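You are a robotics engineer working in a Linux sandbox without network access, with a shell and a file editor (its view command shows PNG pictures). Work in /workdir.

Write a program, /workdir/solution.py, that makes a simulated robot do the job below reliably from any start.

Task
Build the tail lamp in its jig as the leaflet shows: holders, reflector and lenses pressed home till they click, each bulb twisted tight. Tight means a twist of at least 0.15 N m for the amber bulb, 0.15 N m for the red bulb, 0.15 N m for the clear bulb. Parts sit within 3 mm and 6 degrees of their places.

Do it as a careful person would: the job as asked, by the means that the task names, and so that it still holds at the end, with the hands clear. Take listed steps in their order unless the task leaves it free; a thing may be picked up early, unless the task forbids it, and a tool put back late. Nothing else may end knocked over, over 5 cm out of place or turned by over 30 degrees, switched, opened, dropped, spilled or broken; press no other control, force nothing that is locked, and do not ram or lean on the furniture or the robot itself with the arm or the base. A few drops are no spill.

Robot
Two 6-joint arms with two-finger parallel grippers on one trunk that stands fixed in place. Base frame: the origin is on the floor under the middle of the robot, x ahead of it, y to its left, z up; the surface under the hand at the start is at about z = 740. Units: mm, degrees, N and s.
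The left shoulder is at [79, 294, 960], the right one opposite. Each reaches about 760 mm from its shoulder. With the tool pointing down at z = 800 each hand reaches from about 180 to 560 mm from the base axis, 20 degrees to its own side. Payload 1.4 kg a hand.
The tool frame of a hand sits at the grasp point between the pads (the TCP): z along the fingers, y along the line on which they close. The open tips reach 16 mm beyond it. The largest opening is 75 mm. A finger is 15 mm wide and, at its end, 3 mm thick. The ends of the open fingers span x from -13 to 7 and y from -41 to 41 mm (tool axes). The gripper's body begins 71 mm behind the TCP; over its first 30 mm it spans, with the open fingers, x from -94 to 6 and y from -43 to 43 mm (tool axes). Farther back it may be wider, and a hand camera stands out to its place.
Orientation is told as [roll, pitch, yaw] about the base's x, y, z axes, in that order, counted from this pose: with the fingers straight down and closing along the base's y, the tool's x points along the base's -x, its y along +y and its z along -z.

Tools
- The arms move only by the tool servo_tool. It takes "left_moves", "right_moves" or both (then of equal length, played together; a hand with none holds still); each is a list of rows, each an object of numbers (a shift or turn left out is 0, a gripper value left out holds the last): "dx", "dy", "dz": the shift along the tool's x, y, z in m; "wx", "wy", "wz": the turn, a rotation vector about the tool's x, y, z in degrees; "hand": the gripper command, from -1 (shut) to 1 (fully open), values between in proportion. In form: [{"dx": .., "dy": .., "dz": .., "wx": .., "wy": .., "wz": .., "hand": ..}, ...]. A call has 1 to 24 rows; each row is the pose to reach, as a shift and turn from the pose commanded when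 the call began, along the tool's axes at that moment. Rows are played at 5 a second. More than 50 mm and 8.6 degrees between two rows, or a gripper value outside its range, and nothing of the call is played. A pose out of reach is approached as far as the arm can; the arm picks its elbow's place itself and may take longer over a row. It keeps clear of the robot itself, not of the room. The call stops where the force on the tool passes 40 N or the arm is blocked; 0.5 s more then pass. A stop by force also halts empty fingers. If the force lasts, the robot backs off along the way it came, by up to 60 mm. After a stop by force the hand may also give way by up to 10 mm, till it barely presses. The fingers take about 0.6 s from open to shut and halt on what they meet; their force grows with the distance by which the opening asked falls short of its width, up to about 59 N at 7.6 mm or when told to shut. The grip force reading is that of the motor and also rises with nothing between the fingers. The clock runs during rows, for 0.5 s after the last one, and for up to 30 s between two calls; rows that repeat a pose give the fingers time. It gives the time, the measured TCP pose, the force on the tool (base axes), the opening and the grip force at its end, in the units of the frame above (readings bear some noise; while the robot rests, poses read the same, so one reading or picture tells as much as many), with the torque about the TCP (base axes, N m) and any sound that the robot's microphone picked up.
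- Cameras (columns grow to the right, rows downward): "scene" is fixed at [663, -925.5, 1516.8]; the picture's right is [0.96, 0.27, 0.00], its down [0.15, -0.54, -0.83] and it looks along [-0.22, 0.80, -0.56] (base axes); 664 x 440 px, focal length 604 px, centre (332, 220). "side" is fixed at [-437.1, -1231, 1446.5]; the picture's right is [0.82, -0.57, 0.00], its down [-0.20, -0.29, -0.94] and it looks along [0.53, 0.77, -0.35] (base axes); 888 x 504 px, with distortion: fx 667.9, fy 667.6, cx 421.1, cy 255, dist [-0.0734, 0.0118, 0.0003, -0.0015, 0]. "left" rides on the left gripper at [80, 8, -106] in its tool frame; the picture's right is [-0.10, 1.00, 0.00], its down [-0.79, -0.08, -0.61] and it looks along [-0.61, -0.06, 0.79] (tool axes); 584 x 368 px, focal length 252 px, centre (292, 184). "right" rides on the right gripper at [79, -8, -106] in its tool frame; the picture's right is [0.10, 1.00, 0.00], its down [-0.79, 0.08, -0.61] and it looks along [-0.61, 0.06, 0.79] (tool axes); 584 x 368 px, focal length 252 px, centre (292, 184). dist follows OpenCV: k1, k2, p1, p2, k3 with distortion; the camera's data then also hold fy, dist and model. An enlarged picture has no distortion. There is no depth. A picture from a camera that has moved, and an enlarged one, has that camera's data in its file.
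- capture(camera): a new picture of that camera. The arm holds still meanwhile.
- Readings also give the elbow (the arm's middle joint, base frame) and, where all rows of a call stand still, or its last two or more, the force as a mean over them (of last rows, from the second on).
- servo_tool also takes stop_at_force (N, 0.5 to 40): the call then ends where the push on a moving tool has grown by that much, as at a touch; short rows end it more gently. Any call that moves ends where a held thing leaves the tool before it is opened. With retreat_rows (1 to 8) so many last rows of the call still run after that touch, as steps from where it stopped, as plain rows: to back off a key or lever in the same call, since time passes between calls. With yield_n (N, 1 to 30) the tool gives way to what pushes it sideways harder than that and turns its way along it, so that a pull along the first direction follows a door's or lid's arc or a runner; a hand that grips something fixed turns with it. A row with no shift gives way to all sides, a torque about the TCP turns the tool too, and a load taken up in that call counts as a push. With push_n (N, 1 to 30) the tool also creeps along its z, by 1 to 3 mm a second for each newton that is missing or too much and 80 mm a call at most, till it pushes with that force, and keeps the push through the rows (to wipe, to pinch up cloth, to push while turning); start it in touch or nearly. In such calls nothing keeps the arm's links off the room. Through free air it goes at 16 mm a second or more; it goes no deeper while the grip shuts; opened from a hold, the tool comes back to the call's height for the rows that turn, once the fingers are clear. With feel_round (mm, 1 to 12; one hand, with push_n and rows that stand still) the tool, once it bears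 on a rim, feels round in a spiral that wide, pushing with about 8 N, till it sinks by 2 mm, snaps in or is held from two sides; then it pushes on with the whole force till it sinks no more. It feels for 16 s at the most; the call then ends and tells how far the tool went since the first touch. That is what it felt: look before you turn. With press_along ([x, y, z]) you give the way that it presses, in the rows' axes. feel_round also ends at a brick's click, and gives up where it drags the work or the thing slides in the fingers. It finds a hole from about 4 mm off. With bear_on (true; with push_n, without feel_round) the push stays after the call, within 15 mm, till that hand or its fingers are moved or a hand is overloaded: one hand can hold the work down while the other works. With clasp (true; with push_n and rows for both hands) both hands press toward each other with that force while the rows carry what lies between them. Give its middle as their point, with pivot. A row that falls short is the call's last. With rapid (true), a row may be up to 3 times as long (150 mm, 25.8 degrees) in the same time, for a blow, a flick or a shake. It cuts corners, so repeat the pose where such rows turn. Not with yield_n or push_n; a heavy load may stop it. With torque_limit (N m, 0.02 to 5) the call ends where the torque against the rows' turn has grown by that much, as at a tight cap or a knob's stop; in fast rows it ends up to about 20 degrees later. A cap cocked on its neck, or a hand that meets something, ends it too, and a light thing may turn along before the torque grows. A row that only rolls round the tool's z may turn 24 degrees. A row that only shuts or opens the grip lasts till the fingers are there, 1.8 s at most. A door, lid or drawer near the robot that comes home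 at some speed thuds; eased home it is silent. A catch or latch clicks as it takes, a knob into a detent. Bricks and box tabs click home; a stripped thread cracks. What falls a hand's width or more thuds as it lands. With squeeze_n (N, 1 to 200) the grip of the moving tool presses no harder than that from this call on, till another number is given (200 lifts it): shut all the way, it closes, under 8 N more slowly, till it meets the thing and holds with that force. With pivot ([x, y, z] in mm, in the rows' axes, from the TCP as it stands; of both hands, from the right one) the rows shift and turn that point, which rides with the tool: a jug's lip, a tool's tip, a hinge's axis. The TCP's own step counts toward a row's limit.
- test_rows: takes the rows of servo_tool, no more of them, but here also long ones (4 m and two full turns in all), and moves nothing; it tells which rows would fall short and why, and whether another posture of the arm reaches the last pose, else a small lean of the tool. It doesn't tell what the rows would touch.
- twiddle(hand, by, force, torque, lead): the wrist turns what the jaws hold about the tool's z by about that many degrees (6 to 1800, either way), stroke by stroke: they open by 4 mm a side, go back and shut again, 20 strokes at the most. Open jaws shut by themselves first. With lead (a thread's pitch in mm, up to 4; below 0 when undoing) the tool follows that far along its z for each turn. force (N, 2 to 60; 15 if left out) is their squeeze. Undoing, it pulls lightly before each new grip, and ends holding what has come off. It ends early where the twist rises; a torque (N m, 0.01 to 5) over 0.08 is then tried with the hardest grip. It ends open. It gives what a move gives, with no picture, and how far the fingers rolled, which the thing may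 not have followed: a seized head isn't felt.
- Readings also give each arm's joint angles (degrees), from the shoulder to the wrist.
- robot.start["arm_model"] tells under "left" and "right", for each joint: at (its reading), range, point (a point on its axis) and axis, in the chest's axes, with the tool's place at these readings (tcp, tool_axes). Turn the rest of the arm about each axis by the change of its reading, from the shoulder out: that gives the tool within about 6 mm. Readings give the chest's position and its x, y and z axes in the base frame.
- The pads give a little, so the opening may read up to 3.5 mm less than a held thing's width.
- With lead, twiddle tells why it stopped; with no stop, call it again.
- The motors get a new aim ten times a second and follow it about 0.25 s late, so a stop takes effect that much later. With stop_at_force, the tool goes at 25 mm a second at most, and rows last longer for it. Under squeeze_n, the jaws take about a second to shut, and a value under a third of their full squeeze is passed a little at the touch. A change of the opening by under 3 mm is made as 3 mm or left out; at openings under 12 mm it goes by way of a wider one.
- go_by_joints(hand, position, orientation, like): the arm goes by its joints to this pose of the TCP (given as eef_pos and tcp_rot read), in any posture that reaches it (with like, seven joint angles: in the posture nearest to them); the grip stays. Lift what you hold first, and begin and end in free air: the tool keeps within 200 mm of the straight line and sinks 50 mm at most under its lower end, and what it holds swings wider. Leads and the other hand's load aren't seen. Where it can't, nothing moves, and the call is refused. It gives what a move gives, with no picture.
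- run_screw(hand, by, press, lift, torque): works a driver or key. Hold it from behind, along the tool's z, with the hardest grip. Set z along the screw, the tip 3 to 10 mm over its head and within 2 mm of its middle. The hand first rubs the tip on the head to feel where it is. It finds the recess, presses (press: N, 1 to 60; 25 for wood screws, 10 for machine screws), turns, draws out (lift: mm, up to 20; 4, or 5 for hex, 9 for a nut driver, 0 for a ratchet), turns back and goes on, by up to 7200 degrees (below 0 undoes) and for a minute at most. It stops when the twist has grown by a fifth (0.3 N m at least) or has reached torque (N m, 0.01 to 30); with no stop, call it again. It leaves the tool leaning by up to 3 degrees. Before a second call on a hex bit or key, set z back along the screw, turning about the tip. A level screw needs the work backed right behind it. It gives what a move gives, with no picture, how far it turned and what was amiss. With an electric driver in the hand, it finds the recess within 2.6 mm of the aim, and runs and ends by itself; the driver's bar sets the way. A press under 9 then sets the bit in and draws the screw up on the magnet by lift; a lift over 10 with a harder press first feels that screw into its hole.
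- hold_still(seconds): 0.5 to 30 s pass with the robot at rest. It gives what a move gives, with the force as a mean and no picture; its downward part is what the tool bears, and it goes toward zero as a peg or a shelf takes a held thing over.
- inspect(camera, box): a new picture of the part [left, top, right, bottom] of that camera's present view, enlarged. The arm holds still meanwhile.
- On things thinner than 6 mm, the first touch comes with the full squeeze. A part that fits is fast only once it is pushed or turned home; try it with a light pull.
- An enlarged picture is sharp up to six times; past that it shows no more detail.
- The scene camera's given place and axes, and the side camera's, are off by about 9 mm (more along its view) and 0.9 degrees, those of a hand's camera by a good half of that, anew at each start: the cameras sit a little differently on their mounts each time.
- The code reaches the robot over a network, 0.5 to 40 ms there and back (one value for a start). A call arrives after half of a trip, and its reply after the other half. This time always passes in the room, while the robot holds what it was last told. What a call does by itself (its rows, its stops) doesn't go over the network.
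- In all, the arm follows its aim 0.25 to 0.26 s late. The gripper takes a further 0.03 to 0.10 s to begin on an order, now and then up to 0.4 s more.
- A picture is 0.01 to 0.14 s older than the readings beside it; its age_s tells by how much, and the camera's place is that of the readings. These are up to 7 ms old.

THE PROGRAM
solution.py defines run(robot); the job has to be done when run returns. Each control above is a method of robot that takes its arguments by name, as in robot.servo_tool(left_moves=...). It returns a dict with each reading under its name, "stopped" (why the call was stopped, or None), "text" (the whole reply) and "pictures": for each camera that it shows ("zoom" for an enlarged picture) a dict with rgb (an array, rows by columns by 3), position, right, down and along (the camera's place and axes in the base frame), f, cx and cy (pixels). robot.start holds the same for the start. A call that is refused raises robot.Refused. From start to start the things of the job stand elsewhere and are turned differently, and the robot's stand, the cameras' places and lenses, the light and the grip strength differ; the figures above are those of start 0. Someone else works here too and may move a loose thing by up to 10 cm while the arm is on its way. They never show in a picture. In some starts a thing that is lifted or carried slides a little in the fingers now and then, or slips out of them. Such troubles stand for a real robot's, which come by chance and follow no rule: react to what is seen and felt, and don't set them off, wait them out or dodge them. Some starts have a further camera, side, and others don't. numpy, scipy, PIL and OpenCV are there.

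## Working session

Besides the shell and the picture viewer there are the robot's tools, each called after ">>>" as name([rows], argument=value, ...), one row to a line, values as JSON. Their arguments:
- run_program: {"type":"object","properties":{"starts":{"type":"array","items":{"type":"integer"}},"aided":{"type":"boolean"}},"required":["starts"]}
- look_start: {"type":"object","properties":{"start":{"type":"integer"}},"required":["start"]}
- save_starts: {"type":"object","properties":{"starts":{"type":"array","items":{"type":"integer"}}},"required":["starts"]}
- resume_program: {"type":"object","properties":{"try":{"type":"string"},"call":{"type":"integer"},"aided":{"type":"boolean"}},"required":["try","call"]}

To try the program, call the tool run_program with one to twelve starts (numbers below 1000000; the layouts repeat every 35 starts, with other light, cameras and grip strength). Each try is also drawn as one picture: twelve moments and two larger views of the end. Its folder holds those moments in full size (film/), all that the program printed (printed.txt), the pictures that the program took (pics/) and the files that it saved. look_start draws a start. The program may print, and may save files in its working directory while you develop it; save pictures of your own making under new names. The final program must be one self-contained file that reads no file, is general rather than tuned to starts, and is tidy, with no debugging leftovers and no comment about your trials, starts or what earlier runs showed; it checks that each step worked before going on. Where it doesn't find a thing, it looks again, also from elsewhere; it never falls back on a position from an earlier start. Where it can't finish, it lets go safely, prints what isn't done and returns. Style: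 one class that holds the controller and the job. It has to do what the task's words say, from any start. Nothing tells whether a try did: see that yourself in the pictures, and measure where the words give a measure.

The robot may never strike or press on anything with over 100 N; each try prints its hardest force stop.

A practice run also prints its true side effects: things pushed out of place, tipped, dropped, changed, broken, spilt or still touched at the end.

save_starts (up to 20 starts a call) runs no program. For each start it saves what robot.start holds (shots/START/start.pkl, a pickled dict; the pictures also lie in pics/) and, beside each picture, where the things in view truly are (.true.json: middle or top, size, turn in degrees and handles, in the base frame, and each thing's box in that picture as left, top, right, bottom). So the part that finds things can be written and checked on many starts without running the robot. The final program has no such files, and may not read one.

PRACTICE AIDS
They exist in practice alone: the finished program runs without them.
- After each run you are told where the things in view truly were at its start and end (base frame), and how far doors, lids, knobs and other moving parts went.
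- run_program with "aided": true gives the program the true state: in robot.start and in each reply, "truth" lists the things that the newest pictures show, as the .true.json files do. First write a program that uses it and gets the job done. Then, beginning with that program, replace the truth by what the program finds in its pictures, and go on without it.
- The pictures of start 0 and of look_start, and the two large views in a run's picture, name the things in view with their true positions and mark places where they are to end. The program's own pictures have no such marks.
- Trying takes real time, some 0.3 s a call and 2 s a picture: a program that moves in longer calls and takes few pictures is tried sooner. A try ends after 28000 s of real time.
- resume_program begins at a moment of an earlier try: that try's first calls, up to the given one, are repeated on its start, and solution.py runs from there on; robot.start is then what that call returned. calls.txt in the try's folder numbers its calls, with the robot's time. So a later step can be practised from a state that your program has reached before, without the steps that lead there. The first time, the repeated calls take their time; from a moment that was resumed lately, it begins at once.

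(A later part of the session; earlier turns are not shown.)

```bash
cd /workdir; cat src/60_handling.py
```

```text
    # ------------------------------------------------------------ handling

    def steer(self, hand, goal, within, opening=None):
        """Moves the tool to a pose near by, and again if it rests too far from it.  Tells whether the way was free."""
        before, stops = self.force(hand), 0
        for _ in range(4):
            stopped = self.play(hand, [goal], opening, 1, 14, stop_at_force=12)
            miss, stops = between(self.tool(hand), goal), stops + bool(stopped)
            if stops > 1 or norm(self.force(hand)) > norm(before) + 8:
                return False
            if norm(miss[:3]) < within and norm(miss[3:]) < within:
                break
            self.take_stock(hand, bool(stopped))
        return True

    def lower(self, hand, goal, force=10):
        """Goes straight down to a pose, or till something is met twice.  Gives the height that is left."""
        heights = []
        while len(heights) < 4 and self.play(hand, [goal], None, 1, 5, stop_at_force=force):
            heights.append(self.height(hand))
            if len(heights) > 1 and heights[-2] - heights[-1] < 2.5:
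                break
        return self.height(hand) - goal[2, 3]

    def rise(self, hand, by, opening=None, stride=25):
        return self.play(hand, [shift(z=by) @ self.aim(hand)], opening, 0, stride)

    def jaws(self, hand, opening, squeeze=200):
        self.play(hand, [], opening, 1, squeeze_n=squeeze)

    def take(self, thing, move):
        """Comes down on a thing from right over it and grips it.  Tells whether the hand then holds it."""
        hand, grasp = move.hand, thing.T @ inv(move.grip)
        opening = min(move.grasp.width + 2 * JAW_GAP + abs(move.skew), FULL_OPEN)
        free = self.steer(hand, shift(z=30) @ grasp, 2.5, opening) and self.lower(hand, grasp) < 5
        if free:
            if norm(between(self.tool(hand), grasp)[:3]) > 2.5 and self.force(hand)[2] < 5:
                self.take_stock(hand)
                self.steer(hand, grasp, 2.5)
            self.jaws(hand, 0, SQUEEZE)
        if not free or not -6 < self.width(hand) - move.grasp.width < 3:
            self.jaws(hand, opening)
            self.rise(hand, HOVER)
            self.failed.append(grasp)
            return False
        grip = inv(self.tool(hand)) @ thing.T
        thing.grip = thing.anchor = shift(y=-apply(grip, move.grasp.point)[1]) @ grip
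        thing.width, thing.grasp, thing.balked, self.held[hand] = self.width(hand), move.grasp, 0, thing
        return True

    def pick(self, thing, move):
        """Picks up a thing that has just been located, if it is still there."""
        hand, expected, point = move.hand, thing.T, thing.grasps[0].point
        if not self.travel(hand, shift(z=HOVER) @ askew(thing, point, move.skew) @ inv(move.grip), FULL_OPEN, 2):
            return False
        view = self.picture(hand, self.surroundings(thing, 22))
        fit = self.refit(view, thing, expected, self.spread(thing, expected, 2.5, 1.5, 2 if thing.leans else .7, 2))
        if (not fit or fit.quality < .45 * min(thing.quality, .6)
                or self.apart(thing, fit.T, expected)[0] > (8 if fit.quality < .6 else 15)):
            return False
        thing.T = self.untwisted(thing, fit.T, expected)
        thing.T = askew(thing, point, move.skew)
        if not self.take(thing, move):
            return False
        self.rise(hand, HOVER)
        return self.still_holds(hand)

    @staticmethod
    def untwisted(thing, T, like):
        """The pose T with such turns about its z as don't show, so as to be most like another."""
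        D = inv(T) @ like
        spin = np.degrees(np.arctan2(D[1, 0] - D[0, 1], D[0, 0] + D[1, 1]))
        return T @ turn(2, round(spin * thing.symmetry / 360) * 360 / thing.symmetry if thing.symmetry else spin)

    def refit(self, view, thing, T, cov, starts=3):
        """Fits a thing that is expected at T with a covariance, by the edges that nothing hides."""
        points, eye, held = apply(T, thing.shape.edges[:, :3]), view.T[:3, 3], self.held[view.hand]
        others = [(t, t.T) for t in self.known(thing, *getattr(thing, "members", ()))
                  if t.kind not in ("jig", "board", "leaflet")
                  and norm(middle_of(t) - apply(T, thing.middle)) < t.radius + thing.radius + 50]
        if held and held is not thing:
            others.append((held, view.T @ inv(self.mount[view.hand]) @ held.grip))
        shows, covers = np.ones(len(points), bool), view.mask.copy()
        for other, place in others:
            bears = other.kind == "housing" and other is not held
            shows &= ~hidden(apply(inv(place), eye), apply(inv(place), points), other.shape.solids, .4 if bears else -1.5)
            if not bears:
                covers |= covered(view, place, other.corners)
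        shape = Record(edges=thing.shape.edges[shows], solids=thing.shape.solids)
        fits = list(filter(None, (fit_edges(view, shape, T, cov, 2 * sharpness(view), view.mask, start)
                                  for start in likely_poses(view, shape, T, cov, view.mask, starts))))
        for fit in fits:
            fit.colour = self.agreement(view, thing, fit.T, covers)[0]
            fit.quality = fit.colour * fit.found
        return max(fits, key=lambda fit: fit.merit + fit.colour, default=None)

    def still_holds(self, hand):
        """Whether the jaws are still round the thing; if not, notes where it was lost."""
        thing = self.held[hand]
        if thing and self.width(hand) < thing.width - 8:
            thing.T, self.held[hand] = self.tool(hand) @ thing.grip, None
            thing.T[2, 3], thing.rests = BENCH_Z + 10, thing.all_rests
        return self.held[hand] is not None

    def fit_grip(self, view, grip, deviations, starts=1):
        """Fits the held thing near a grip, from which it may deviate about the pads' middle."""
        thing, tool = self.held[view.hand], view.T @ inv(self.mount[view.hand])
        J = carried(inv(grip) @ shift(*PAD))
        fit = self.refit(view, thing, tool @ grip, J @ np.diag(np.square(deviations)) @ J.T, starts)
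        if not fit:
            return Record(grip=grip, found=0, score=0)
        fit.grip = inv(tool) @ self.untwisted(thing, fit.T, tool @ grip)
        swung = norm(between(thing.anchor, fit.grip)[3:])
        fit.score = max(fit.hits.sum() - .6 * (~fit.hits).sum(), 0) * (.5 + fit.colour) * (1 - swung / 150)
        return fit

    def check_grip(self, view):
        """Sees how the held thing sits between the fingers: about as it was gripped, or else slid down or swung.

        That it has moved so must show against a second background too."""
        hand, thing = view.hand, self.held[view.hand]
        free, swing = (5, .7) if thing.kind == "bulb" else (1.2, 2)
        little, much = (1.2, .6, 1.2, free / 3, swing, free / 3), (3, .6, 3, free, 5, free)
        firm = self.fit_grip(view, thing.anchor, little, 3)
        thing.grip = firm.grip
        if firm.found > .85:
            return
        down = -self.tool(hand)[2, :3] * (1, 0, 1)
        changes = [(0, 0, 0, 0, y, 0) for y in range(-48, 49, 12)]
        changes += [(*down * slide, 0, y, 0) for slide in (7, 14, 21) for y in (-12, 0, 12)]
        changes += [(0, 0, 0, x, y, 0) for x in (-14, 14) for y in (-14, 0, 14) if thing.kind == "bulb"]
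        loose = max((self.fit_grip(view, shift(*PAD) @ step(d) @ shift(*-PAD) @ thing.anchor, much) for d in changes),
                    key=lambda fit: fit.score)
        if loose.found > .65 and loose.score > 1.2 * firm.score:
            here = self.aim(hand)
            self.play(hand, [shift(z=30) @ here], None, 2)
            view = self.picture(hand, apply(self.tool(hand) @ loose.grip, thing.corners), 2.2)
            firm, loose = self.fit_grip(view, thing.anchor, little, 3), self.fit_grip(view, loose.grip, little, 2)
            if loose.found > .65 and loose.score > 1.12 * firm.score:
                thing.grip = thing.anchor = loose.grip
                thing.grasp = min(thing.grasps, key=lambda grasp: norm(between(grasp.poses, inv(thing.grip)), axis=1).min())
            else:
                self.steer(hand, here, 3)

    def upright(self, hand, place):
        """The tool's pose, as near to the present one as may be, that brings the held thing to a place."""
        thing = self.held[hand]
        return self.untwisted(thing, place, self.aim(hand) @ thing.grip) @ inv(thing.grip)

    def let_go(self, hand, gap=JAW_GAP):
        """Opens the jaws by a gap a side and draws the hand off."""
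        thing = self.held[hand]
        thing.T, self.held[hand] = self.tool(hand) @ thing.grip, None
        self.jaws(hand, min(thing.width + 2 * gap + 1, FULL_OPEN))
        self.rise(hand, HOVER - 15)

    def set_down(self, thing, move):
        """Puts the held thing on the bench; keeps it if it has swung or something seems to stand there."""
        hand, place = move.hand, move.release @ move.grip
        if not self.travel(hand, shift(z=HOVER) @ move.release, rest=2) or not self.still_holds(hand):
            return
        self.check_grip(self.picture(hand, apply(self.tool(hand) @ thing.grip, thing.corners), 1.6))
        goal = self.upright(hand, place)
        if angle_between(goal[:3, 2], move.release[:3, 2]) > 14:
            if thing.balked < 2:
                thing.balked += 1
                return
            goal = shift(z=BENCH_Z - apply(move.release @ thing.grip, thing.corners)[:, 2].min()) @ move.release
        self.steer(hand, shift(z=14) @ goal, 4)
        if self.lower(hand, shift(z=-3) @ goal, 7) > 10 and not thing.balked:
            thing.balked += 1
            self.taken.append(np.r_[apply(place, thing.middle)[:2], BENCH_Z])
            self.rise(hand, HOVER)
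        elif self.still_holds(hand):
            self.ease(hand)
            self.let_go(hand)
            thing.aside, thing.moves = False, thing.moves + 1

    def bear(self, hand, T, load):
        """Bears down with a load at the height that the tool has got to."""
        return self.play(hand, [shift(z=self.height(hand) - FLEX * load - T[2, 3]) @ T], None, 1, load=load)

    def ease(self, hand):
        """Takes the load off the hand, so that it stays where it is when the jaws open."""
        start = self.aim(hand)
        for load in (0, -3, -6):
            if self.force(hand)[2] > 4:
                self.bear(hand, start, load)
```

>>> resume_program(try="059_start2117", call=594, aided=true)

```text
start 2117: the program ran to its end; ended at 2241 s after 1174 calls; force stops 0; side effects: none; picture: runs/061_start2117/film.png
truly, at the start (base frame, mm): tail lamp housing middle [354.0, 38.0, 752.0], turned -86.0 degrees; green bulb holder middle [400.0, -171.0, 755.0], turned 169.0 degrees; blue bulb holder middle [306.0, -379.0, 755.0], turned -123.0 degrees; yellow bulb holder middle [516.0, -68.0, 763.0], turned -42.0 degrees; amber bulb middle [561.0, -181.0, 754.0], turned 58.0 degrees; red bulb middle [310.0, -227.0, 751.0], turned 121.0 degrees; clear bulb middle [459.0, -254.0, 755.0], turned 120.0 degrees; red reflector middle [484.0, -447.0, 747.0], turned 151.0 degrees; amber lens middle [547.0, 307.0, 768.0], turned -54.0 degrees; red lens middle [529.0, 208.0, 768.0], turned -29.0 degrees; clear lens middle [445.0, 286.0, 768.0], turned -2.0 degrees; orange lead middle [327.0, -605.0, 743.0]; white lead middle [415.0, -605.0, 743.0]; bulb board middle [443.0, -327.0, 751.0], turned -91.0 degrees; orange plug middle [306.0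, -703.0, 747.0], turned -180.0 degrees; orange plug middle [348.0, -703.0, 747.0], turned 180.0 degrees
truly, at the end (base frame, mm): tail lamp housing middle [500.0, -49.0, 760.0], turned -90.0 degrees; green bulb holder middle [500.0, 37.0, 769.0], turned -103.0 degrees; blue bulb holder middle [499.0, -25.0, 769.0], turned 178.0 degrees; yellow bulb holder middle [500.0, -87.0, 769.0], turned -121.0 degrees; amber bulb middle [500.0, 37.0, 792.0], turned 53.0 degrees; red bulb middle [499.0, -25.0, 792.0], turned 64.0 degrees; clear bulb middle [500.0, -87.0, 792.0], turned 66.0 degrees; red reflector middle [500.0, -143.0, 773.0], turned -90.0 degrees; amber lens middle [499.0, 37.0, 795.0], turned -180.0 degrees; red lens middle [499.0, -25.0, 795.0], turned -90.0 degrees; clear lens middle [351.0, -5.0, 768.0], turned 90.0 degrees; bulb board middle [443.0, -327.0, 751.0], turned -91.0 degrees; orange lead middle [327.0, -605.0, 743.0]; white lead middle [415.0, -605.0, 743.0]; green lead middle [503.0, -605.0, 743.0]
Not done: clear lens
```

```bash
cd /workdir; cat src/80_job.py; cat src/20_arms.py
```

```text
    # ------------------------------------------------------------ the job

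    def fetch(self, thing):
        """Gets a thing into a grasp that can seat it and gives that move.  A thing in the way only goes aside."""
        aside = thing.aside
        for _ in range(10):
            if not self.holder_of(thing):
                if aside and not thing.aside or thing.missed > 2:
                    break
                if not self.locate(thing):
                    thing.missed += 1
                    break
                thing.missed = 0
                move = self.plan(thing)
                if move.cost > HOPELESS and not self.draw_near(thing):
                    break
                if move.cost > HOPELESS or not self.pick(thing, move):
                    continue
            else:
                move = self.plan(thing)
            if move.final:
                return move
            self.set_down(thing, move)
        return None

    def draw_near(self, thing):
        """Brings a small thing that lies out of reach nearer: a lens is put over it and drawn back.

        Tells whether that was worth trying."""
        spot = np.r_[middle_of(thing)[:2], BENCH_Z + 7]
        out = min((spot - self.shoulder[hand] for hand in SIDE), key=norm)
        radial = np.degrees(np.arctan2(out[1], out[0]))
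        lenses = [t for t in self.loose() if t.kind == "lens" and t.T is not None]
        if thing.kind in ("housing", "lens") or norm(out[:2]) < FAR or not lenses:
            return False
        lens = min(lenses, key=lambda t: min(norm(middle_of(t) - self.shoulder[hand]) for hand in SIDE))
        lens.errand = shift(*spot) @ turn(2, radial) @ shift(x=-2)
        try:
            move = self.plan(lens).cost < AWKWARD and self.fetch(lens)
        finally:
            lens.errand = None
        if move and self.travel(move.hand, shift(z=HOVER - 10) @ move.release, rest=2):
            hand, relief = move.hand, self.relief(thing)
            self.steer(hand, shift(z=HOLDER_TOP + 8) @ move.release, 3)
            if self.lower(hand, move.release, 7) < 8:
                pulls = [np.linspace(0, -by, 5)[:, None] * about(2, radial + aside)[:, 0]
                         for by in (90, 60) for aside in (0, 20, -20, 40, -40)]
                pull = max(pulls, key=lambda pull: min(self.path_room(hand, pose(pull) @ move.release, relief).min(), 2))
                self.play(hand, pose(pull) @ move.release, None, 1, 6, stop_at_force=15)
                thing.T = shift(*pull[-1]) @ thing.T
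            self.rise(hand, HOVER)
        self.lay_down()
        return bool(move)

    def on_jig(self, thing):
        corners = apply(inv(self.jig.T) @ thing.T, thing.corners)
        return (np.abs(corners[:, :2]) < self.jig.corners.max(0)[:2]).all(1).any()

    def clear_jig(self):
        """Moves aside what lies on the jig.  Tells whether it is then bare."""
        for _ in range(12):
            there = [t for t in self.loose() if t.T is not None and t.kind != "housing" and self.on_jig(t)]
            if not there:
                return True
            thing = max(there, key=lambda t: apply(t.T, t.corners)[:, 2].max())
            thing.aside = True
            self.fetch(thing)
        return False

    def install(self, thing):
        """Fetches, seats and fastens one part, and sees that it sits."""
        if not thing.snapped and not self.left_standing(thing):
            move = (thing is not self.housing or self.clear_jig()) and self.fetch(thing)
            if not move or not self.insert(thing, move):
                return False
        if thing is self.housing:
            return self.check_housing()
        straight = self.apart(thing, thing.T, self.seat(thing))[1] < 7
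        if thing.kind == "bulb":
            thing.home = (straight or self.reseat(thing)) and self.tighten(thing)
        else:
            if straight and not thing.snapped:
                self.push_home(thing)
            thing.home = thing.snapped or self.reseat(thing) and thing.snapped
        if thing.home:
            thing.T = None
            self.reshape_lamp()
            self.check_housing()
        return thing.home

    def reshape_lamp(self):
        """Makes the parts that are home a part of the housing's shape."""
        parts = [t for t in self.things.values() if t.home and t is not self.housing]
        places = [shift(z=-THREAD * (t.kind == "bulb")) @ self.place_in_housing(t) for t in parts]
        self.housing.shape = join(housing_shape(), *(moved(t.shape, T) for t, T in zip(parts, places)))

    def secure(self):
        """After a catch was heard to let go, presses all parts home again but the holders under lenses."""
        self.popped = False
        for thing in [t for t in self.things.values() if t.snapped and t.home]:
            over = [t for t in self.things.values() if t.home and t is not thing and t is not self.housing
                    and norm(between(self.seat(t), self.seat(thing))[:2]) < 1]
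            if thing.kind == "holder" and len(over) > 1 or self.push_home(thing) or self.push_home(thing):
                continue
            if thing.kind != "holder" or not over:
                thing.T, thing.home, thing.snapped = self.seat(thing), False, False
                self.reshape_lamp()

    def lay_down(self, at_all_costs=False):
        """Puts what is still held on the bench, if it can be laid down properly or has to go."""
        for hand in SIDE:
            for _ in range(4):
                thing = self.held[hand]
                if thing:
                    thing.aside = True
                    move = self.plan(thing)
                    if move.cost < AWKWARD or at_all_costs:
                        self.set_down(thing, move)
                    thing.aside = False

    def attempt(self, action, *arguments):
        """Runs a step.  One that the robot refuses, or that can't be worked out from the pictures, has failed."""
        try:
            return action(*arguments)
        except (self.robot.Refused, ValueError, IndexError) as trouble:
            print(f"{action.__name__} failed: {trouble}")
            for hand in SIDE:
                self.take_stock(hand, slack=True)
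            return False

    def build(self, parts):
        """Installs the parts in their order; a part that fails is tried anew a few times."""
        while not all(thing.home for thing in parts):
            thing = next(thing for thing in parts if not thing.home)
            thing.tries, thing.moves = thing.tries + 1, 0
            if thing.tries > 7:
                return
            if not self.attempt(self.install, thing):
                self.attempt(self.lay_down)
                if self.housing.home:
                    self.attempt(self.check_housing)
                if thing.tries > 1:
                    thing.rests = thing.all_rests
            for _ in range(3):
                if self.popped:
                    self.attempt(self.secure)

    def run(self):
        parts = sorted((t for t in self.things.values() if t.kind in FITS), key=lambda t: list(FITS).index(t.kind))
        if self.attempt(self.survey) or self.attempt(self.survey):
            self.build(parts)
        self.attempt(self.lay_down, True)
        for hand in SIDE:
            self.attempt(self.travel, hand, self.parking(hand))
        undone = [thing.name for thing in parts if not thing.home]
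        print("Not done: " + ", ".join(undone) if undone else "The tail lamp is built.")


class TailLampJob:
    """The controller of both arms and the job."""

    def __init__(self, robot):
        self.robot, self.reading = robot, robot.start
        self.chest = np.array(robot.start["chest position"], float)
        self.shoulder = {h: self.chest + np.r_[robot.start["arm_model"][h]["point"][0][:2], 0] for h in SIDE}
        self.joint_offset = {h: np.zeros(6) for h in SIDE}
        self.arm_offset = {h: np.zeros(3) for h in SIDE}
        self.mount = {h: camera_mount(h) for h in SIDE}
        self.wanted = {h: self.read_pose(h) for h in SIDE}
        self.commanded = dict(self.wanted)
        self.sense = {h: np.zeros(6) for h in SIDE}
        self.tint = {h: np.ones(3) for h in SIDE}
        self.held = {h: None for h in SIDE}
        self.rounds = {h: 0 for h in SIDE}
        self.clicks, self.popped = 0, False
        self.taken, self.failed = [], []
        self.sightings, self.solved = [], np.zeros(30)
        self.things = list_things()
        self.jig, self.housing = self.things["jig"], self.things["housing"]

    # ------------------------------------------------------------ kinematics

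    def links(self, hand, q):
        """arm_links for the true arm at the motors' angles q."""
        return arm_links(hand, self.shoulder[hand] + self.arm_offset[hand], q + self.joint_offset[hand])

    def joints_for(self, hand, T):
        """The motors' angles that put the tool truly at the poses T."""
        return arm_joints(hand, self.shoulder[hand] + self.arm_offset[hand], T) - self.joint_offset[hand]

    def bulk(self, hand, T, points):
        """Points of the hand and points round the wrist at the true tool poses T."""
        _, _, end, wrist = self.links(hand, self.joints_for(hand, T))
        centre = T[..., :3, 3] - T[..., :3, :3] @ WRIST_TO_TCP
        balls = np.stack([end, centre, centre - 50 * wrist[..., 0], centre + 55 * wrist[..., 0]], -2)
        balls = balls[..., None, :] + 42 * np.vstack([np.eye(3), -np.eye(3)])
        return np.concatenate([apply(T, points), balls.reshape(T.shape[:-2] + (24, 3))], -2)

    def margin(self, hand, T):
        """About how many degrees the arm keeps from its joints' ends and its trunk at the true tool poses T."""
        q = self.joints_for(hand, T)
        inside = np.minimum(q - JOINT_LOW, JOINT_HIGH - q).min(-1)
        stretch = q[..., 2] + self.joint_offset[hand][2] - JOINT_LOW[2] + 4
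        x, y, z = np.moveaxis(self.bulk(hand, T, HAND_CORNERS) - self.chest, -1, 0)
        slab = np.maximum(x - SLAB_FRONT, z - SLAB_TOP).min(-1)
        posts = np.minimum(np.maximum(x - 145, np.abs(y) - 15), np.maximum(np.hypot(x - 60, np.abs(y) - 300) - 73, z - 84))
        return np.minimum.reduce([inside, stretch, slab - 5, posts.min(-1) / 2.5 + 2])

    def read_pose(self, hand):
        axes = Rotation.from_euler("xyz", self.reading[hand + "_tcp_rot"], degrees=True).as_matrix()
        return pose(self.reading[hand + "_eef_pos"], axes @ DOWN)

    def true_pose(self, hand, T):
        return self.links(hand, arm_joints(hand, self.shoulder[hand], T))[0]

    def motor_pose(self, hand, T):
        return arm_links(hand, self.shoulder[hand], self.joints_for(hand, T))[0]

    def tool(self, hand):
        """Where the tool truly is."""
        return self.true_pose(hand, self.read_pose(hand))

    def aim(self, hand):
        """Where the tool is truly meant to be."""
        return self.true_pose(hand, self.wanted[hand])

    def width(self, hand):
        return self.reading[hand + "_width"]

    def force(self, hand):
        return np.array(self.reading[hand + "_wrist_force"])

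    def height(self, hand):
        """How high the tool is; the arm bends under a load, which the motors don't tell."""
        return self.tool(hand)[2, 3] + FLEX * self.force(hand)[2]

    # ------------------------------------------------------------ moving

    def call(self, name, **arguments):
        reply = getattr(self.robot, name)(**arguments)
        if "clock" in reply:
            self.reading = reply
            heard = " ".join(line for line in reply["text"].splitlines() if line.startswith("heard"))
            self.clicks += "snap" in heard or "click" in heard
            self.popped |= "pop" in heard
        return reply

    def play(self, hand, path, opening=None, rest=0, stride=40., load=0, **options):
        """Moves through the true tool poses of a path.  Gives the reason if it was stopped.

        Each joint is commanded ahead by the angle that its friction holds it back, and by the angle
        that it gives when the pads bear straight down with the load."""
        shoulder, wanted = self.shoulder[hand], self.wanted[hand]
        poses = subdivide(wanted, [self.motor_pose(hand, T) for T in path], stride, 7.2)
        ahead, q, slowed = [], arm_joints(hand, shoulder, wanted), paced(hand, shoulder, wanted, poses)
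        rest += 4 * (len(slowed) > len(poses))
        for T in slowed:
            q, before = arm_joints(hand, shoulder, T), q
            self.sense[hand] = np.clip(self.sense[hand] + (q - before) / .04, -1, 1)
            heights = (arm_links(hand, shoulder, q + np.eye(7, 6) / 100)[0] @ np.r_[PAD, 1])[:, 2]
            torques = load * np.degrees(heights[6] - heights[:6]) / 10
            ahead.append(arm_links(hand, shoulder, q + friction(q) * self.sense[hand] + torques / STIFFNESS)[0])
        ahead = subdivide(self.commanded[hand], ahead, 49, 8.5)
        ahead += (ahead or [self.commanded[hand]])[-1:] * rest
        self.wanted[hand], stopped = (poses or [wanted])[-1], None
        for first in range(0, len(ahead), 24):
            rows = self.rows(hand, ahead[first:first + 24], opening)
            reply = self.call("servo_tool", **{hand + "_moves": rows}, **options)
            self.commanded[hand] = ahead[first:first + 24][-1]
            stopped = reply["stopped"] or ("out of reach" if "out of reach" in reply["text"] else None)
            if stopped:
                break
        if stopped:
            self.take_stock(hand, slack=True)
        return stopped

    def rows(self, hand, poses, opening=None):
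        steps = between(self.commanded[hand], np.array(poses)) * (.001, .001, .001, 1, 1, 1)
        for before, spin in zip(steps[:, 3:], steps[1:, 3:]):
            if norm(spin - before) > 180:
                spin -= 360 * unit(spin)
        grip = {} if opening is None else {"hand": float(np.clip(2 * opening / FULL_OPEN - 1, -1, 1))}
        return [dict(zip(("dx", "dy", "dz", "wx", "wy", "wz"), d), **grip) for d in steps.tolist()]

    def in_reach(self, hand, path):
        """Asks the robot whether it can follow a path of true tool poses."""
        poses = self.motor_pose(hand, np.array(path)[::-(len(path) // 25 + 1)][::-1])
        return "fall short" not in self.call("test_rows", **{hand + "_moves": self.rows(hand, poses)})["text"]

    def take_stock(self, hand, slack=False):
        """Goes on from where the arm has come to rest, in free air or after a stop."""
        self.wanted[hand] = self.read_pose(hand)
        self.sense[hand] = self.sense[hand] * (not slack)
        q = arm_joints(hand, self.shoulder[hand], self.wanted[hand])
        self.commanded[hand] = arm_links(hand, self.shoulder[hand], q + friction(q) * self.sense[hand])[0]

    def joint_path(self, hand, start, goal):
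        a, b = self.joints_for(hand, start), self.joints_for(hand, goal)
        d = between(start, goal)
        n = int(max(np.abs(b - a).max() / 7, norm(d[3:]) / 7, norm(d[:3]) / 34)) + 1
        return self.links(hand, a + (b - a) * np.arange(1, n + 1)[:, None] / n)[0]

    # ------------------------------------------------------------ pictures

    def picture(self, hand, points=None, pad=1.15):
        """A picture from a hand's camera, enlarged to the given points if there are any."""
        self.take_stock(hand)
        shown = self.robot.start["pictures"][hand]
        size = np.array(shown["rgb"].shape[1::-1])
        box = None
        if points is not None:
            whole = Record(f=shown["f"], centre=np.array([shown["cx"], shown["cy"]]))
            u = np.clip(project(whole, apply(inv(self.tool(hand) @ self.mount[hand]), points)), 0, size)
            half = size / 2 * max((np.ptp(u, axis=0) / size).max() * pad, .2)
            if half[0] < .45 * size[0]:
                middle = np.clip((u.min(0) + u.max(0)) / 2, half, size - half)
                box = [int(v) for v in np.r_[middle - half, middle + half].round()]
        if box:
            shot = self.call("inspect", camera=hand, box=box)["pictures"]["zoom"]
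        else:
            shot = self.call("capture", camera=hand)["pictures"][hand]
        return self.make_view(hand, shot, self.width(hand))

    def make_view(self, hand, shot, width):
        axes = Rotation.from_matrix(np.array([shot["right"], shot["down"], shot["along"]]).T).as_matrix()
        rgb = np.asarray(shot["rgb"])
        view = Record(hand=hand, rgb=rgb, f=shot["f"], centre=np.array([shot["cx"], shot["cy"]]) - .5,
                      size=np.array(rgb.shape[1::-1]), width=width, colours={}, found=0,
                      smooth=cv2.GaussianBlur(rgb.astype(np.float32), (0, 0), .6 + shot["f"] / 2000),
                      joints=arm_joints(hand, self.shoulder[hand], pose(shot["position"], axes) @ inv(camera_mount(hand))))
        self.place_view(view)
        return view

    def place_view(self, view):
        """Sets a view's camera pose and the mask of the hand itself from the present calibration."""
        view.T = self.links(view.hand, view.joints)[0] @ self.mount[view.hand]
        mask, to_camera = np.zeros(view.size[::-1], np.uint8), inv(self.mount[view.hand])
        sections = ((16.5, -5, 3.2), (1, -19, 6.2), (-11, -30, 8.5), (-45, -70, 23.5), (-66, -90, 25))
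        for s in (-1, 1):
            for pair in zip(sections, sections[1:]):
                corners = [(x, s * (view.width / 2 + y), z) for z, back, thick in pair
                           for x, y in ((back, 0), (6.5, 0), (6.5, thick))]
                fill(mask, project(view, apply(to_camera, corners)))
        fill(mask, project(view, apply(to_camera, np.vstack([rect(50, 63, z, -43) for z in (-62, -100)]))))
        grow = 2 * int(1.5 + view.f / 250) + 1
        view.mask = cv2.dilate(mask, np.ones((grow, grow), np.uint8)) > 0

    def viewpoint(self, hand, point, distance, yaw, pitch, roll=0, raised=16):
        """The tool pose that puts a point so many degrees above the middle of the picture."""
        axes = about(2, yaw) @ about(1, pitch) @ about(0, roll) @ DOWN
        sight = self.mount[hand] @ turn(0, raised) @ (0, 0, distance, 1)
        return pose(point - axes @ sight[:3], axes)
```

```bash
cd /workdir/runs/061_start2117; ls; wc -l log.txt; cut -c1-220 log.txt | head -120
```

```text
calls.txt
film
film.png
log.txt
ov
pics
printed.txt
solution.py
st
1201 log.txt
= left_standing clear lens -> False #594 t800
 plan clear lens right lean12 cost2.0 final=True skew0 to[499.4 -87.7 811.4]
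  #596 t804 r13  at[367.8  17.  859.7] F[-2.2 -2.6  0. ] M-0.01 w75.0 g0 stops so far: 1, the hardest at 40 N
 wayup q0.45 -> q0.49 z[-0.  0. -1.] {473: [1.2, 0.4], 631: [1.2, 0.3]}
 accept clear lens True q0.49 at[347.8  -2.8 769.3] tilt179 err[-3.2  2.2  1.3] ttilt180 #598
= locate clear lens -> True #598 t804
 plan clear lens left lean132 cost19.8 final=False skew0 to[351.5  76.1 774.9]
  #600 t809 r17  at[ 260.5 -330.8 1016.5] F[0.5 0.8 0.7] M0.03 w75.0 g0 stops so far: 1, the hardest at 40 N
  #602 t813 l16  at[353.2   7.3 836.9] F[0.4 0.5 2. ] M0.04 w75.0 g0 stops so far: 1, the hardest at 40 N
 refit clear lens q0.21 found0.97 col0.21 n160 d[ 2.2 -1.5 -1.7] rot[ 0.2 -1.1  0.9] #603 true[351.0, -5.0, 768.0] tilt180 mine[349.9  -4.3 767.6]
= pick clear lens -> False #603 t813
 plan clear lens left lean132 cost19.8 final=False skew0 to[351.5  76.1 774.9]
  #605 t817 l14  at[344.5  -5.1 840.8] F[-1.   1.2  0.7] M-0.01 w75.0 g0 stops so far: 1, the hardest at 40 N
 wayup q0.32 -> q0.33 z[ 0. -0. -1.] {438: [1.2, 0.4], 527: [1.2, 0.4]}
 accept clear lens False q0.33 at[349.2  -4.6 767.6] tilt179 err[-1.8  0.4 -0.4] ttilt180 #607
 accept clear lens True q0.31 at[348.8  -4.3 770.4] tilt1 err[-2.2  0.7  2.4] ttilt180 #608
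 plan clear lens right lean12 cost2.0 final=True skew0 to[499.4 -87.7 811.4]
  #610 t821 l12  at[264.5 328.6 996.2] F[1.7 0.3 0.8] M-0.01 w75.0 g0 stops so far: 1, the hardest at 40 N
  #612 t825 r15  at[321.9 -33.5 862.3] F[ 0.3 -0.4  0.6] M-0.01 w75.0 g0 stops so far: 1, the hardest at 40 N
 wayup q0.72 -> q0.74 z[-0.  0. -1.] {572: [1.2, 0.4], 667: [1.2, 0.4]}
 accept clear lens True q0.74 at[350.   -2.3 769.5] tilt180 err[-1.   2.7  1.5] ttilt180 #614
= locate clear lens -> True #614 t825
 plan clear lens left lean132 cost19.8 final=False skew0 to[351.5  76.1 774.9]
  #616 t829 r13  at[ 264.4 -330.4  995.7] F[0.6 0.3 0.2] M-0.02 w75.0 g0 stops so far: 1, the hardest at 40 N
  #618 t833 l16  at[348.4   6.7 835.5] F[-0.4 -0.1  1. ] M-0.01 w75.0 g0 stops so far: 1, the hardest at 40 N
 refit clear lens q0.21 found0.97 col0.22 n160 d[-0.5 -1.9 -2.3] rot[-1.1 -0.3  0.3] #619 true[351.0, -5.0, 768.0] tilt180 mine[349.5  -4.2 767.2]
= pick clear lens -> False #619 t833
 plan clear lens left lean132 cost19.8 final=False skew0 to[351.5  76.1 774.9]
  #621 t837 l14  at[347.9  -3.8 841.1] F[1.1 0.1 0.6] M0.02 w75.0 g0 stops so far: 1, the hardest at 40 N
 wayup q0.32 -> q0.32 z[ 0. -0. -1.] {442: [1.2, 0.4], 524: [1.2, 0.4]}
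 accept clear lens False q0.32 at[349.2  -4.6 767.6] tilt179 err[-1.8  0.4 -0.4] ttilt180 #623
 accept clear lens True q0.31 at[348.9  -4.  770.4] tilt1 err[-2.1  1.   2.4] ttilt180 #624
 plan clear lens right lean12 cost2.0 final=True skew0 to[499.4 -87.7 811.4]
  #626 t840 l12  at[267.4 328.8 998.4] F[-0.4  0.4  0.7] M0.02 w75.0 g0 stops so far: 1, the hardest at 40 N
  #628 t844 r15  at[323.7 -28.1 858. ] F[-1.1 -2.1  0. ] M0.06 w75.0 g0 stops so far: 1, the hardest at 40 N
 wayup q0.71 -> q0.74 z[ 0.  0. -1.] {564: [1.2, 0.4], 634: [1.2, 0.5]}
 accept clear lens True q0.74 at[350.7  -3.3 769.1] tilt180 err[-0.3  1.7  1.1] ttilt180 #630
= locate clear lens -> True #630 t844
 plan clear lens left lean132 cost19.8 final=False skew0 to[351.5  76.1 774.9]
  #632 t848 r13  at[ 267.4 -324.3  995. ] F[0.8 0.4 0.8] M0.01 w75.0 g0 stops so far: 1, the hardest at 40 N
  #634 t852 l16  at[350.3   5.3 834.3] F[0.4 0.3 0.5] M0.03 w75.0 g0 stops so far: 1, the hardest at 40 N
 refit clear lens q0.22 found0.99 col0.22 n160 d[-0.8 -1.2 -1.4] rot[-1.1 -0.2  0.3] #635 true[351.0, -5.0, 768.0] tilt180 mine[349.9  -4.5 767.7]
= pick clear lens -> False #635 t852
 plan clear lens left lean132 cost19.8 final=False skew0 to[351.5  76.1 774.9]
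  #637 t856 l15  at[345.   -2.9 841. ] F[0.4 0.2 0.5] M0.0 w75.0 g0 stops so far: 1, the hardest at 40 N
 wayup q0.32 -> q0.32 z[ 0. -0. -1.] {430: [1.2, 0.5], 533: [1.2, 0.5]}
 accept clear lens False q0.32 at[348.8  -5.  768. ] tilt179 err[-2.2  0.  -0. ] ttilt180 #639
 accept clear lens True q0.32 at[348.6  -4.5 770.7] tilt2 err[-2.4  0.5  2.7] ttilt180 #640
 plan clear lens right lean12 cost2.0 final=True skew0 to[499.4 -87.7 811.4]
  #642 t860 l12  at[267.4 328.1 993. ] F[ 0.5 -0.6  1.3] M0.03 w75.0 g0 stops so far: 1, the hardest at 40 N
  #644 t864 r15  at[329.3 -23.3 858.9] F[-0.5 -0.3 -0.4] M0.01 w75.0 g0 stops so far: 1, the hardest at 40 N
 wayup q0.69 -> q0.74 z[-0.  0. -1.] {521: [1.2, 0.6], 610: [1.2, 0.5]}
 accept clear lens True q0.74 at[351.1  -3.6 768.9] tilt180 err[0.1 1.4 0.9] ttilt180 #646
= locate clear lens -> True #646 t864
 plan clear lens left lean132 cost19.8 final=False skew0 to[351.5  76.1 774.9]
  #648 t868 r12  at[ 267.6 -329.2  994. ] F[ 0.2 -0.1  0.3] M0.0 w75.0 g0 stops so far: 1, the hardest at 40 N
  #650 t871 l16  at[352.1   2.9 836.8] F[-0.3  0.4  1.5] M0.02 w75.0 g0 stops so far: 1, the hardest at 40 N
 refit clear lens q0.22 found0.97 col0.23 n153 d[-1.  -0.5 -1.5] rot[-1.  -0.2  0.1] #651 true[351.0, -5.0, 768.0] tilt180 mine[350.2  -4.1 767.4]
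= pick clear lens -> False #651 t871
 plan clear lens left lean132 cost19.8 final=False skew0 to[351.5  76.1 774.9]
  #653 t876 l15  at[346.3  -5.4 837.2] F[-0.7  2.   0.1] M0.01 w75.0 g0 stops so far: 1, the hardest at 40 N
 wayup q0.32 -> q0.33 z[ 0. -0. -1.] {430: [1.2, 0.4], 518: [1.2, 0.5]}
 accept clear lens False q0.33 at[349.2  -4.9 767.6] tilt179 err[-1.8  0.1 -0.4] ttilt180 #655
 accept clear lens True q0.31 at[348.8  -4.3 770.4] tilt1 err[-2.2  0.7  2.4] ttilt180 #656
 plan clear lens right lean12 cost2.0 final=True skew0 to[499.4 -87.7 811.4]
  #658 t880 l12  at[ 267.   330.6 1000.3] F[0.3 0.3 0.6] M0.06 w75.0 g0 stops so far: 1, the hardest at 40 N
  #660 t883 r15  at[326.4 -25.6 856.8] F[0.8 0.4 0.1] M0.02 w75.0 g0 stops so far: 1, the hardest at 40 N
 wayup q0.72 -> q0.75 z[ 0.  0. -1.] {541: [1.2, 0.5], 618: [1.2, 0.4]}
 accept clear lens True q0.75 at[350.   -2.7 769.4] tilt180 err[-1.   2.3  1.4] ttilt180 #662
= locate clear lens -> True #662 t883
 plan clear lens left lean132 cost19.8 final=False skew0 to[351.5  76.1 774.9]
  #664 t887 r13  at[ 267.4 -330.3  997.7] F[1.6 0.8 0.4] M-0.03 w75.0 g0 stops so far: 1, the hardest at 40 N
  #666 t891 l16  at[350.9   7.4 839.2] F[-1.8  1.2  1.2] M0.01 w75.0 g0 stops so far: 1, the hardest at 40 N
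 refit clear lens q0.21 found0.98 col0.22 n156 d[ 0.2 -1.7 -1.6] rot[-1.1 -0.2  0.3] #667 true[351.0, -5.0, 768.0] tilt180 mine[350.2  -4.4 767.9]
= pick clear lens -> False #667 t891
 plan clear lens left lean132 cost19.8 final=False skew0 to[351.5  76.1 774.9]
  #669 t896 l14  at[344.6  -5.9 840.5] F[-0.3  0.1  0.2] M-0.03 w75.0 g0 stops so far: 1, the hardest at 40 N
 wayup q0.33 -> q0.33 z[ 0. -0. -1.] {439: [1.2, 0.4], 526: [1.2, 0.5]}
 accept clear lens False q0.33 at[349.1  -4.9 767.7] tilt179 err[-1.9  0.1 -0.3] ttilt180 #671
 accept clear lens True q0.32 at[348.7  -4.4 770.6] tilt1 err[-2.3  0.6  2.6] ttilt180 #672
 plan clear lens right lean12 cost2.0 final=True skew0 to[499.4 -87.7 811.4]
  #674 t899 l12  at[265.7 332.5 996. ] F[0.7 0.5 0.6] M0.04 w75.0 g0 stops so far: 1, the hardest at 40 N
  #676 t903 r15  at[327.1 -26.3 859.2] F[-0.9 -0.8  0.1] M0.01 w75.0 g0 stops so far: 1, the hardest at 40 N
 wayup q0.74 -> q0.74 z[-0.  0. -1.] {536: [1.2, 0.5], 629: [1.2, 0.5]}
 accept clear lens True q0.74 at[350.9  -3.2 768.9] tilt180 err[-0.1  1.8  0.9] ttilt180 #678
= locate clear lens -> True #678 t903
 plan clear lens left lean132 cost19.8 final=False skew0 to[351.5  76.1 774.9]
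  #680 t907 r13  at[ 264.8 -333.   996. ] F[ 0.5 -0.2  0.1] M-0.02 w75.0 g0 stops so far: 1, the hardest at 40 N
  #682 t911 l16  at[347.4   6.8 836.6] F[-0.4 -0.3  1.1] M0.03 w75.0 g0 stops so far: 1, the hardest at 40 N
 refit clear lens q0.21 found0.97 col0.22 n158 d[-0.7 -1.2 -0.9] rot[1.2 0.2 0.1] #683 true[351.0, -5.0, 768.0] tilt180 mine[350.2  -4.4 768. ]
= pick clear lens -> False #683 t911
 plan clear lens left lean132 cost19.8 final=False skew0 to[351.5  76.1 774.9]
  #685 t916 l14  at[351.   -5.7 839. ] F[-0.5 -0.1  0.7] M-0.01 w75.0 g0 stops so far: 1, the hardest at 40 N
 wayup q0.32 -> q0.33 z[ 0. -0. -1.] {442: [1.2, 0.5], 512: [1.2, 0.5]}
 accept clear lens False q0.33 at[349.5  -4.5 767.4] tilt179 err[-1.5  0.5 -0.6] ttilt180 #687
 accept clear lens True q0.32 at[349.   -4.  770.3] tilt1 err[-2.   1.   2.3] ttilt180 #688
 plan clear lens right lean12 cost2.0 final=True skew0 to[499.4 -87.7 811.4]
  #690 t920 l13  at[263.8 332.2 999.9] F[1.3 0.9 2.1] M0.01 w75.0 g0 stops so far: 1, the hardest at 40 N
  #692 t923 r15  at[327.6 -25.1 854.7] F[-0.5 -1.1  0.6] M-0.01 w75.0 g0 stops so far: 1, the hardest at 40 N
 wayup q0.71 -> q0.74 z[ 0.  0. -1.] {535: [1.2, 0.4], 618: [1.2, 0.4]}
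 accept clear lens True q0.74 at[350.1  -2.7 769.3] tilt180 err[-0.9  2.3  1.3] ttilt180 #694
= locate clear lens -> True #694 t923
 plan clear lens left lean132 cost19.8 final=False skew0 to[351.5  76.1 774.9]
  #696 t927 r11  at[ 266.  -333.5  991.5] F[1.3 0.  0.2] M-0.02 w75.0 g0 stops so far: 1, the hardest at 40 N
  #698 t931 l16  at[349.9   4.7 835. ] F[ 0.  -0.3  0.5] M0.01 w75.0 g0 stops so far: 1, the hardest at 40 N
 refit clear lens q0.23 found0.99 col0.23 n158 d[ 0.1 -1.6 -1.6] rot[-1.  -0.3  0.3] #699 true[351.0, -5.0, 768.0] tilt180 mine[350.2  -4.3 767.7]
= pick clear lens -> False #699 t931
 plan clear lens left lean132 cost19.8 final=False skew0 to[351.5  76.1 774.9]
  #701 t935 l15  at[346.9  -3.2 842.4] F[0.  1.  0.7] M-0.03 w75.0 g0 stops so far: 1, the hardest at 40 N
 wayup q0.33 -> q0.33 z[ 0. -0. -1.] {440: [1.2, 0.5], 531: [1.2, 0.4]}
 accept clear lens False q0.33 at[349.5  -4.3 767.5] tilt179 err[-1.5  0.7 -0.5] ttilt180 #703
 accept clear lens True q0.31 at[349.   -3.8 770.5] tilt1 err[-2.   1.2  2.5] ttilt180 #704
 plan clear lens right lean12 cost2.0 final=True skew0 to[499.4 -87.7 811.4]
  #706 t939 l12  at[264.5 331.4 996.5] F[0.7 0.3 0.6] M0.06 w75.0 g0 stops so far: 1, the hardest at 40 N
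  #708 t943 r15  at[327.1 -26.7 858.8] F[-0.7 -1.2  0.2] M0.03 w75.0 g0 stops so far: 1, the hardest at 40 N
 wayup q0.71 -> q0.74 z[ 0.  0. -1.] {542: [1.2, 0.5], 626: [1.2, 0.5]}
 accept clear lens True q0.74 at[350.8  -3.3 769.3] tilt180 err[-0.2  1.7  1.3] ttilt180 #710
= locate clear lens -> True #710 t943
 plan clear lens left lean132 cost19.8 final=False skew0 to[351.5  76.1 774.9]
  #712 t947 r13  at[ 264.6 -329.3  994.1] F[ 1.1 -0.2  0.9] M-0.02 w75.0 g0 stops so far: 1, the hardest at 40 N
```

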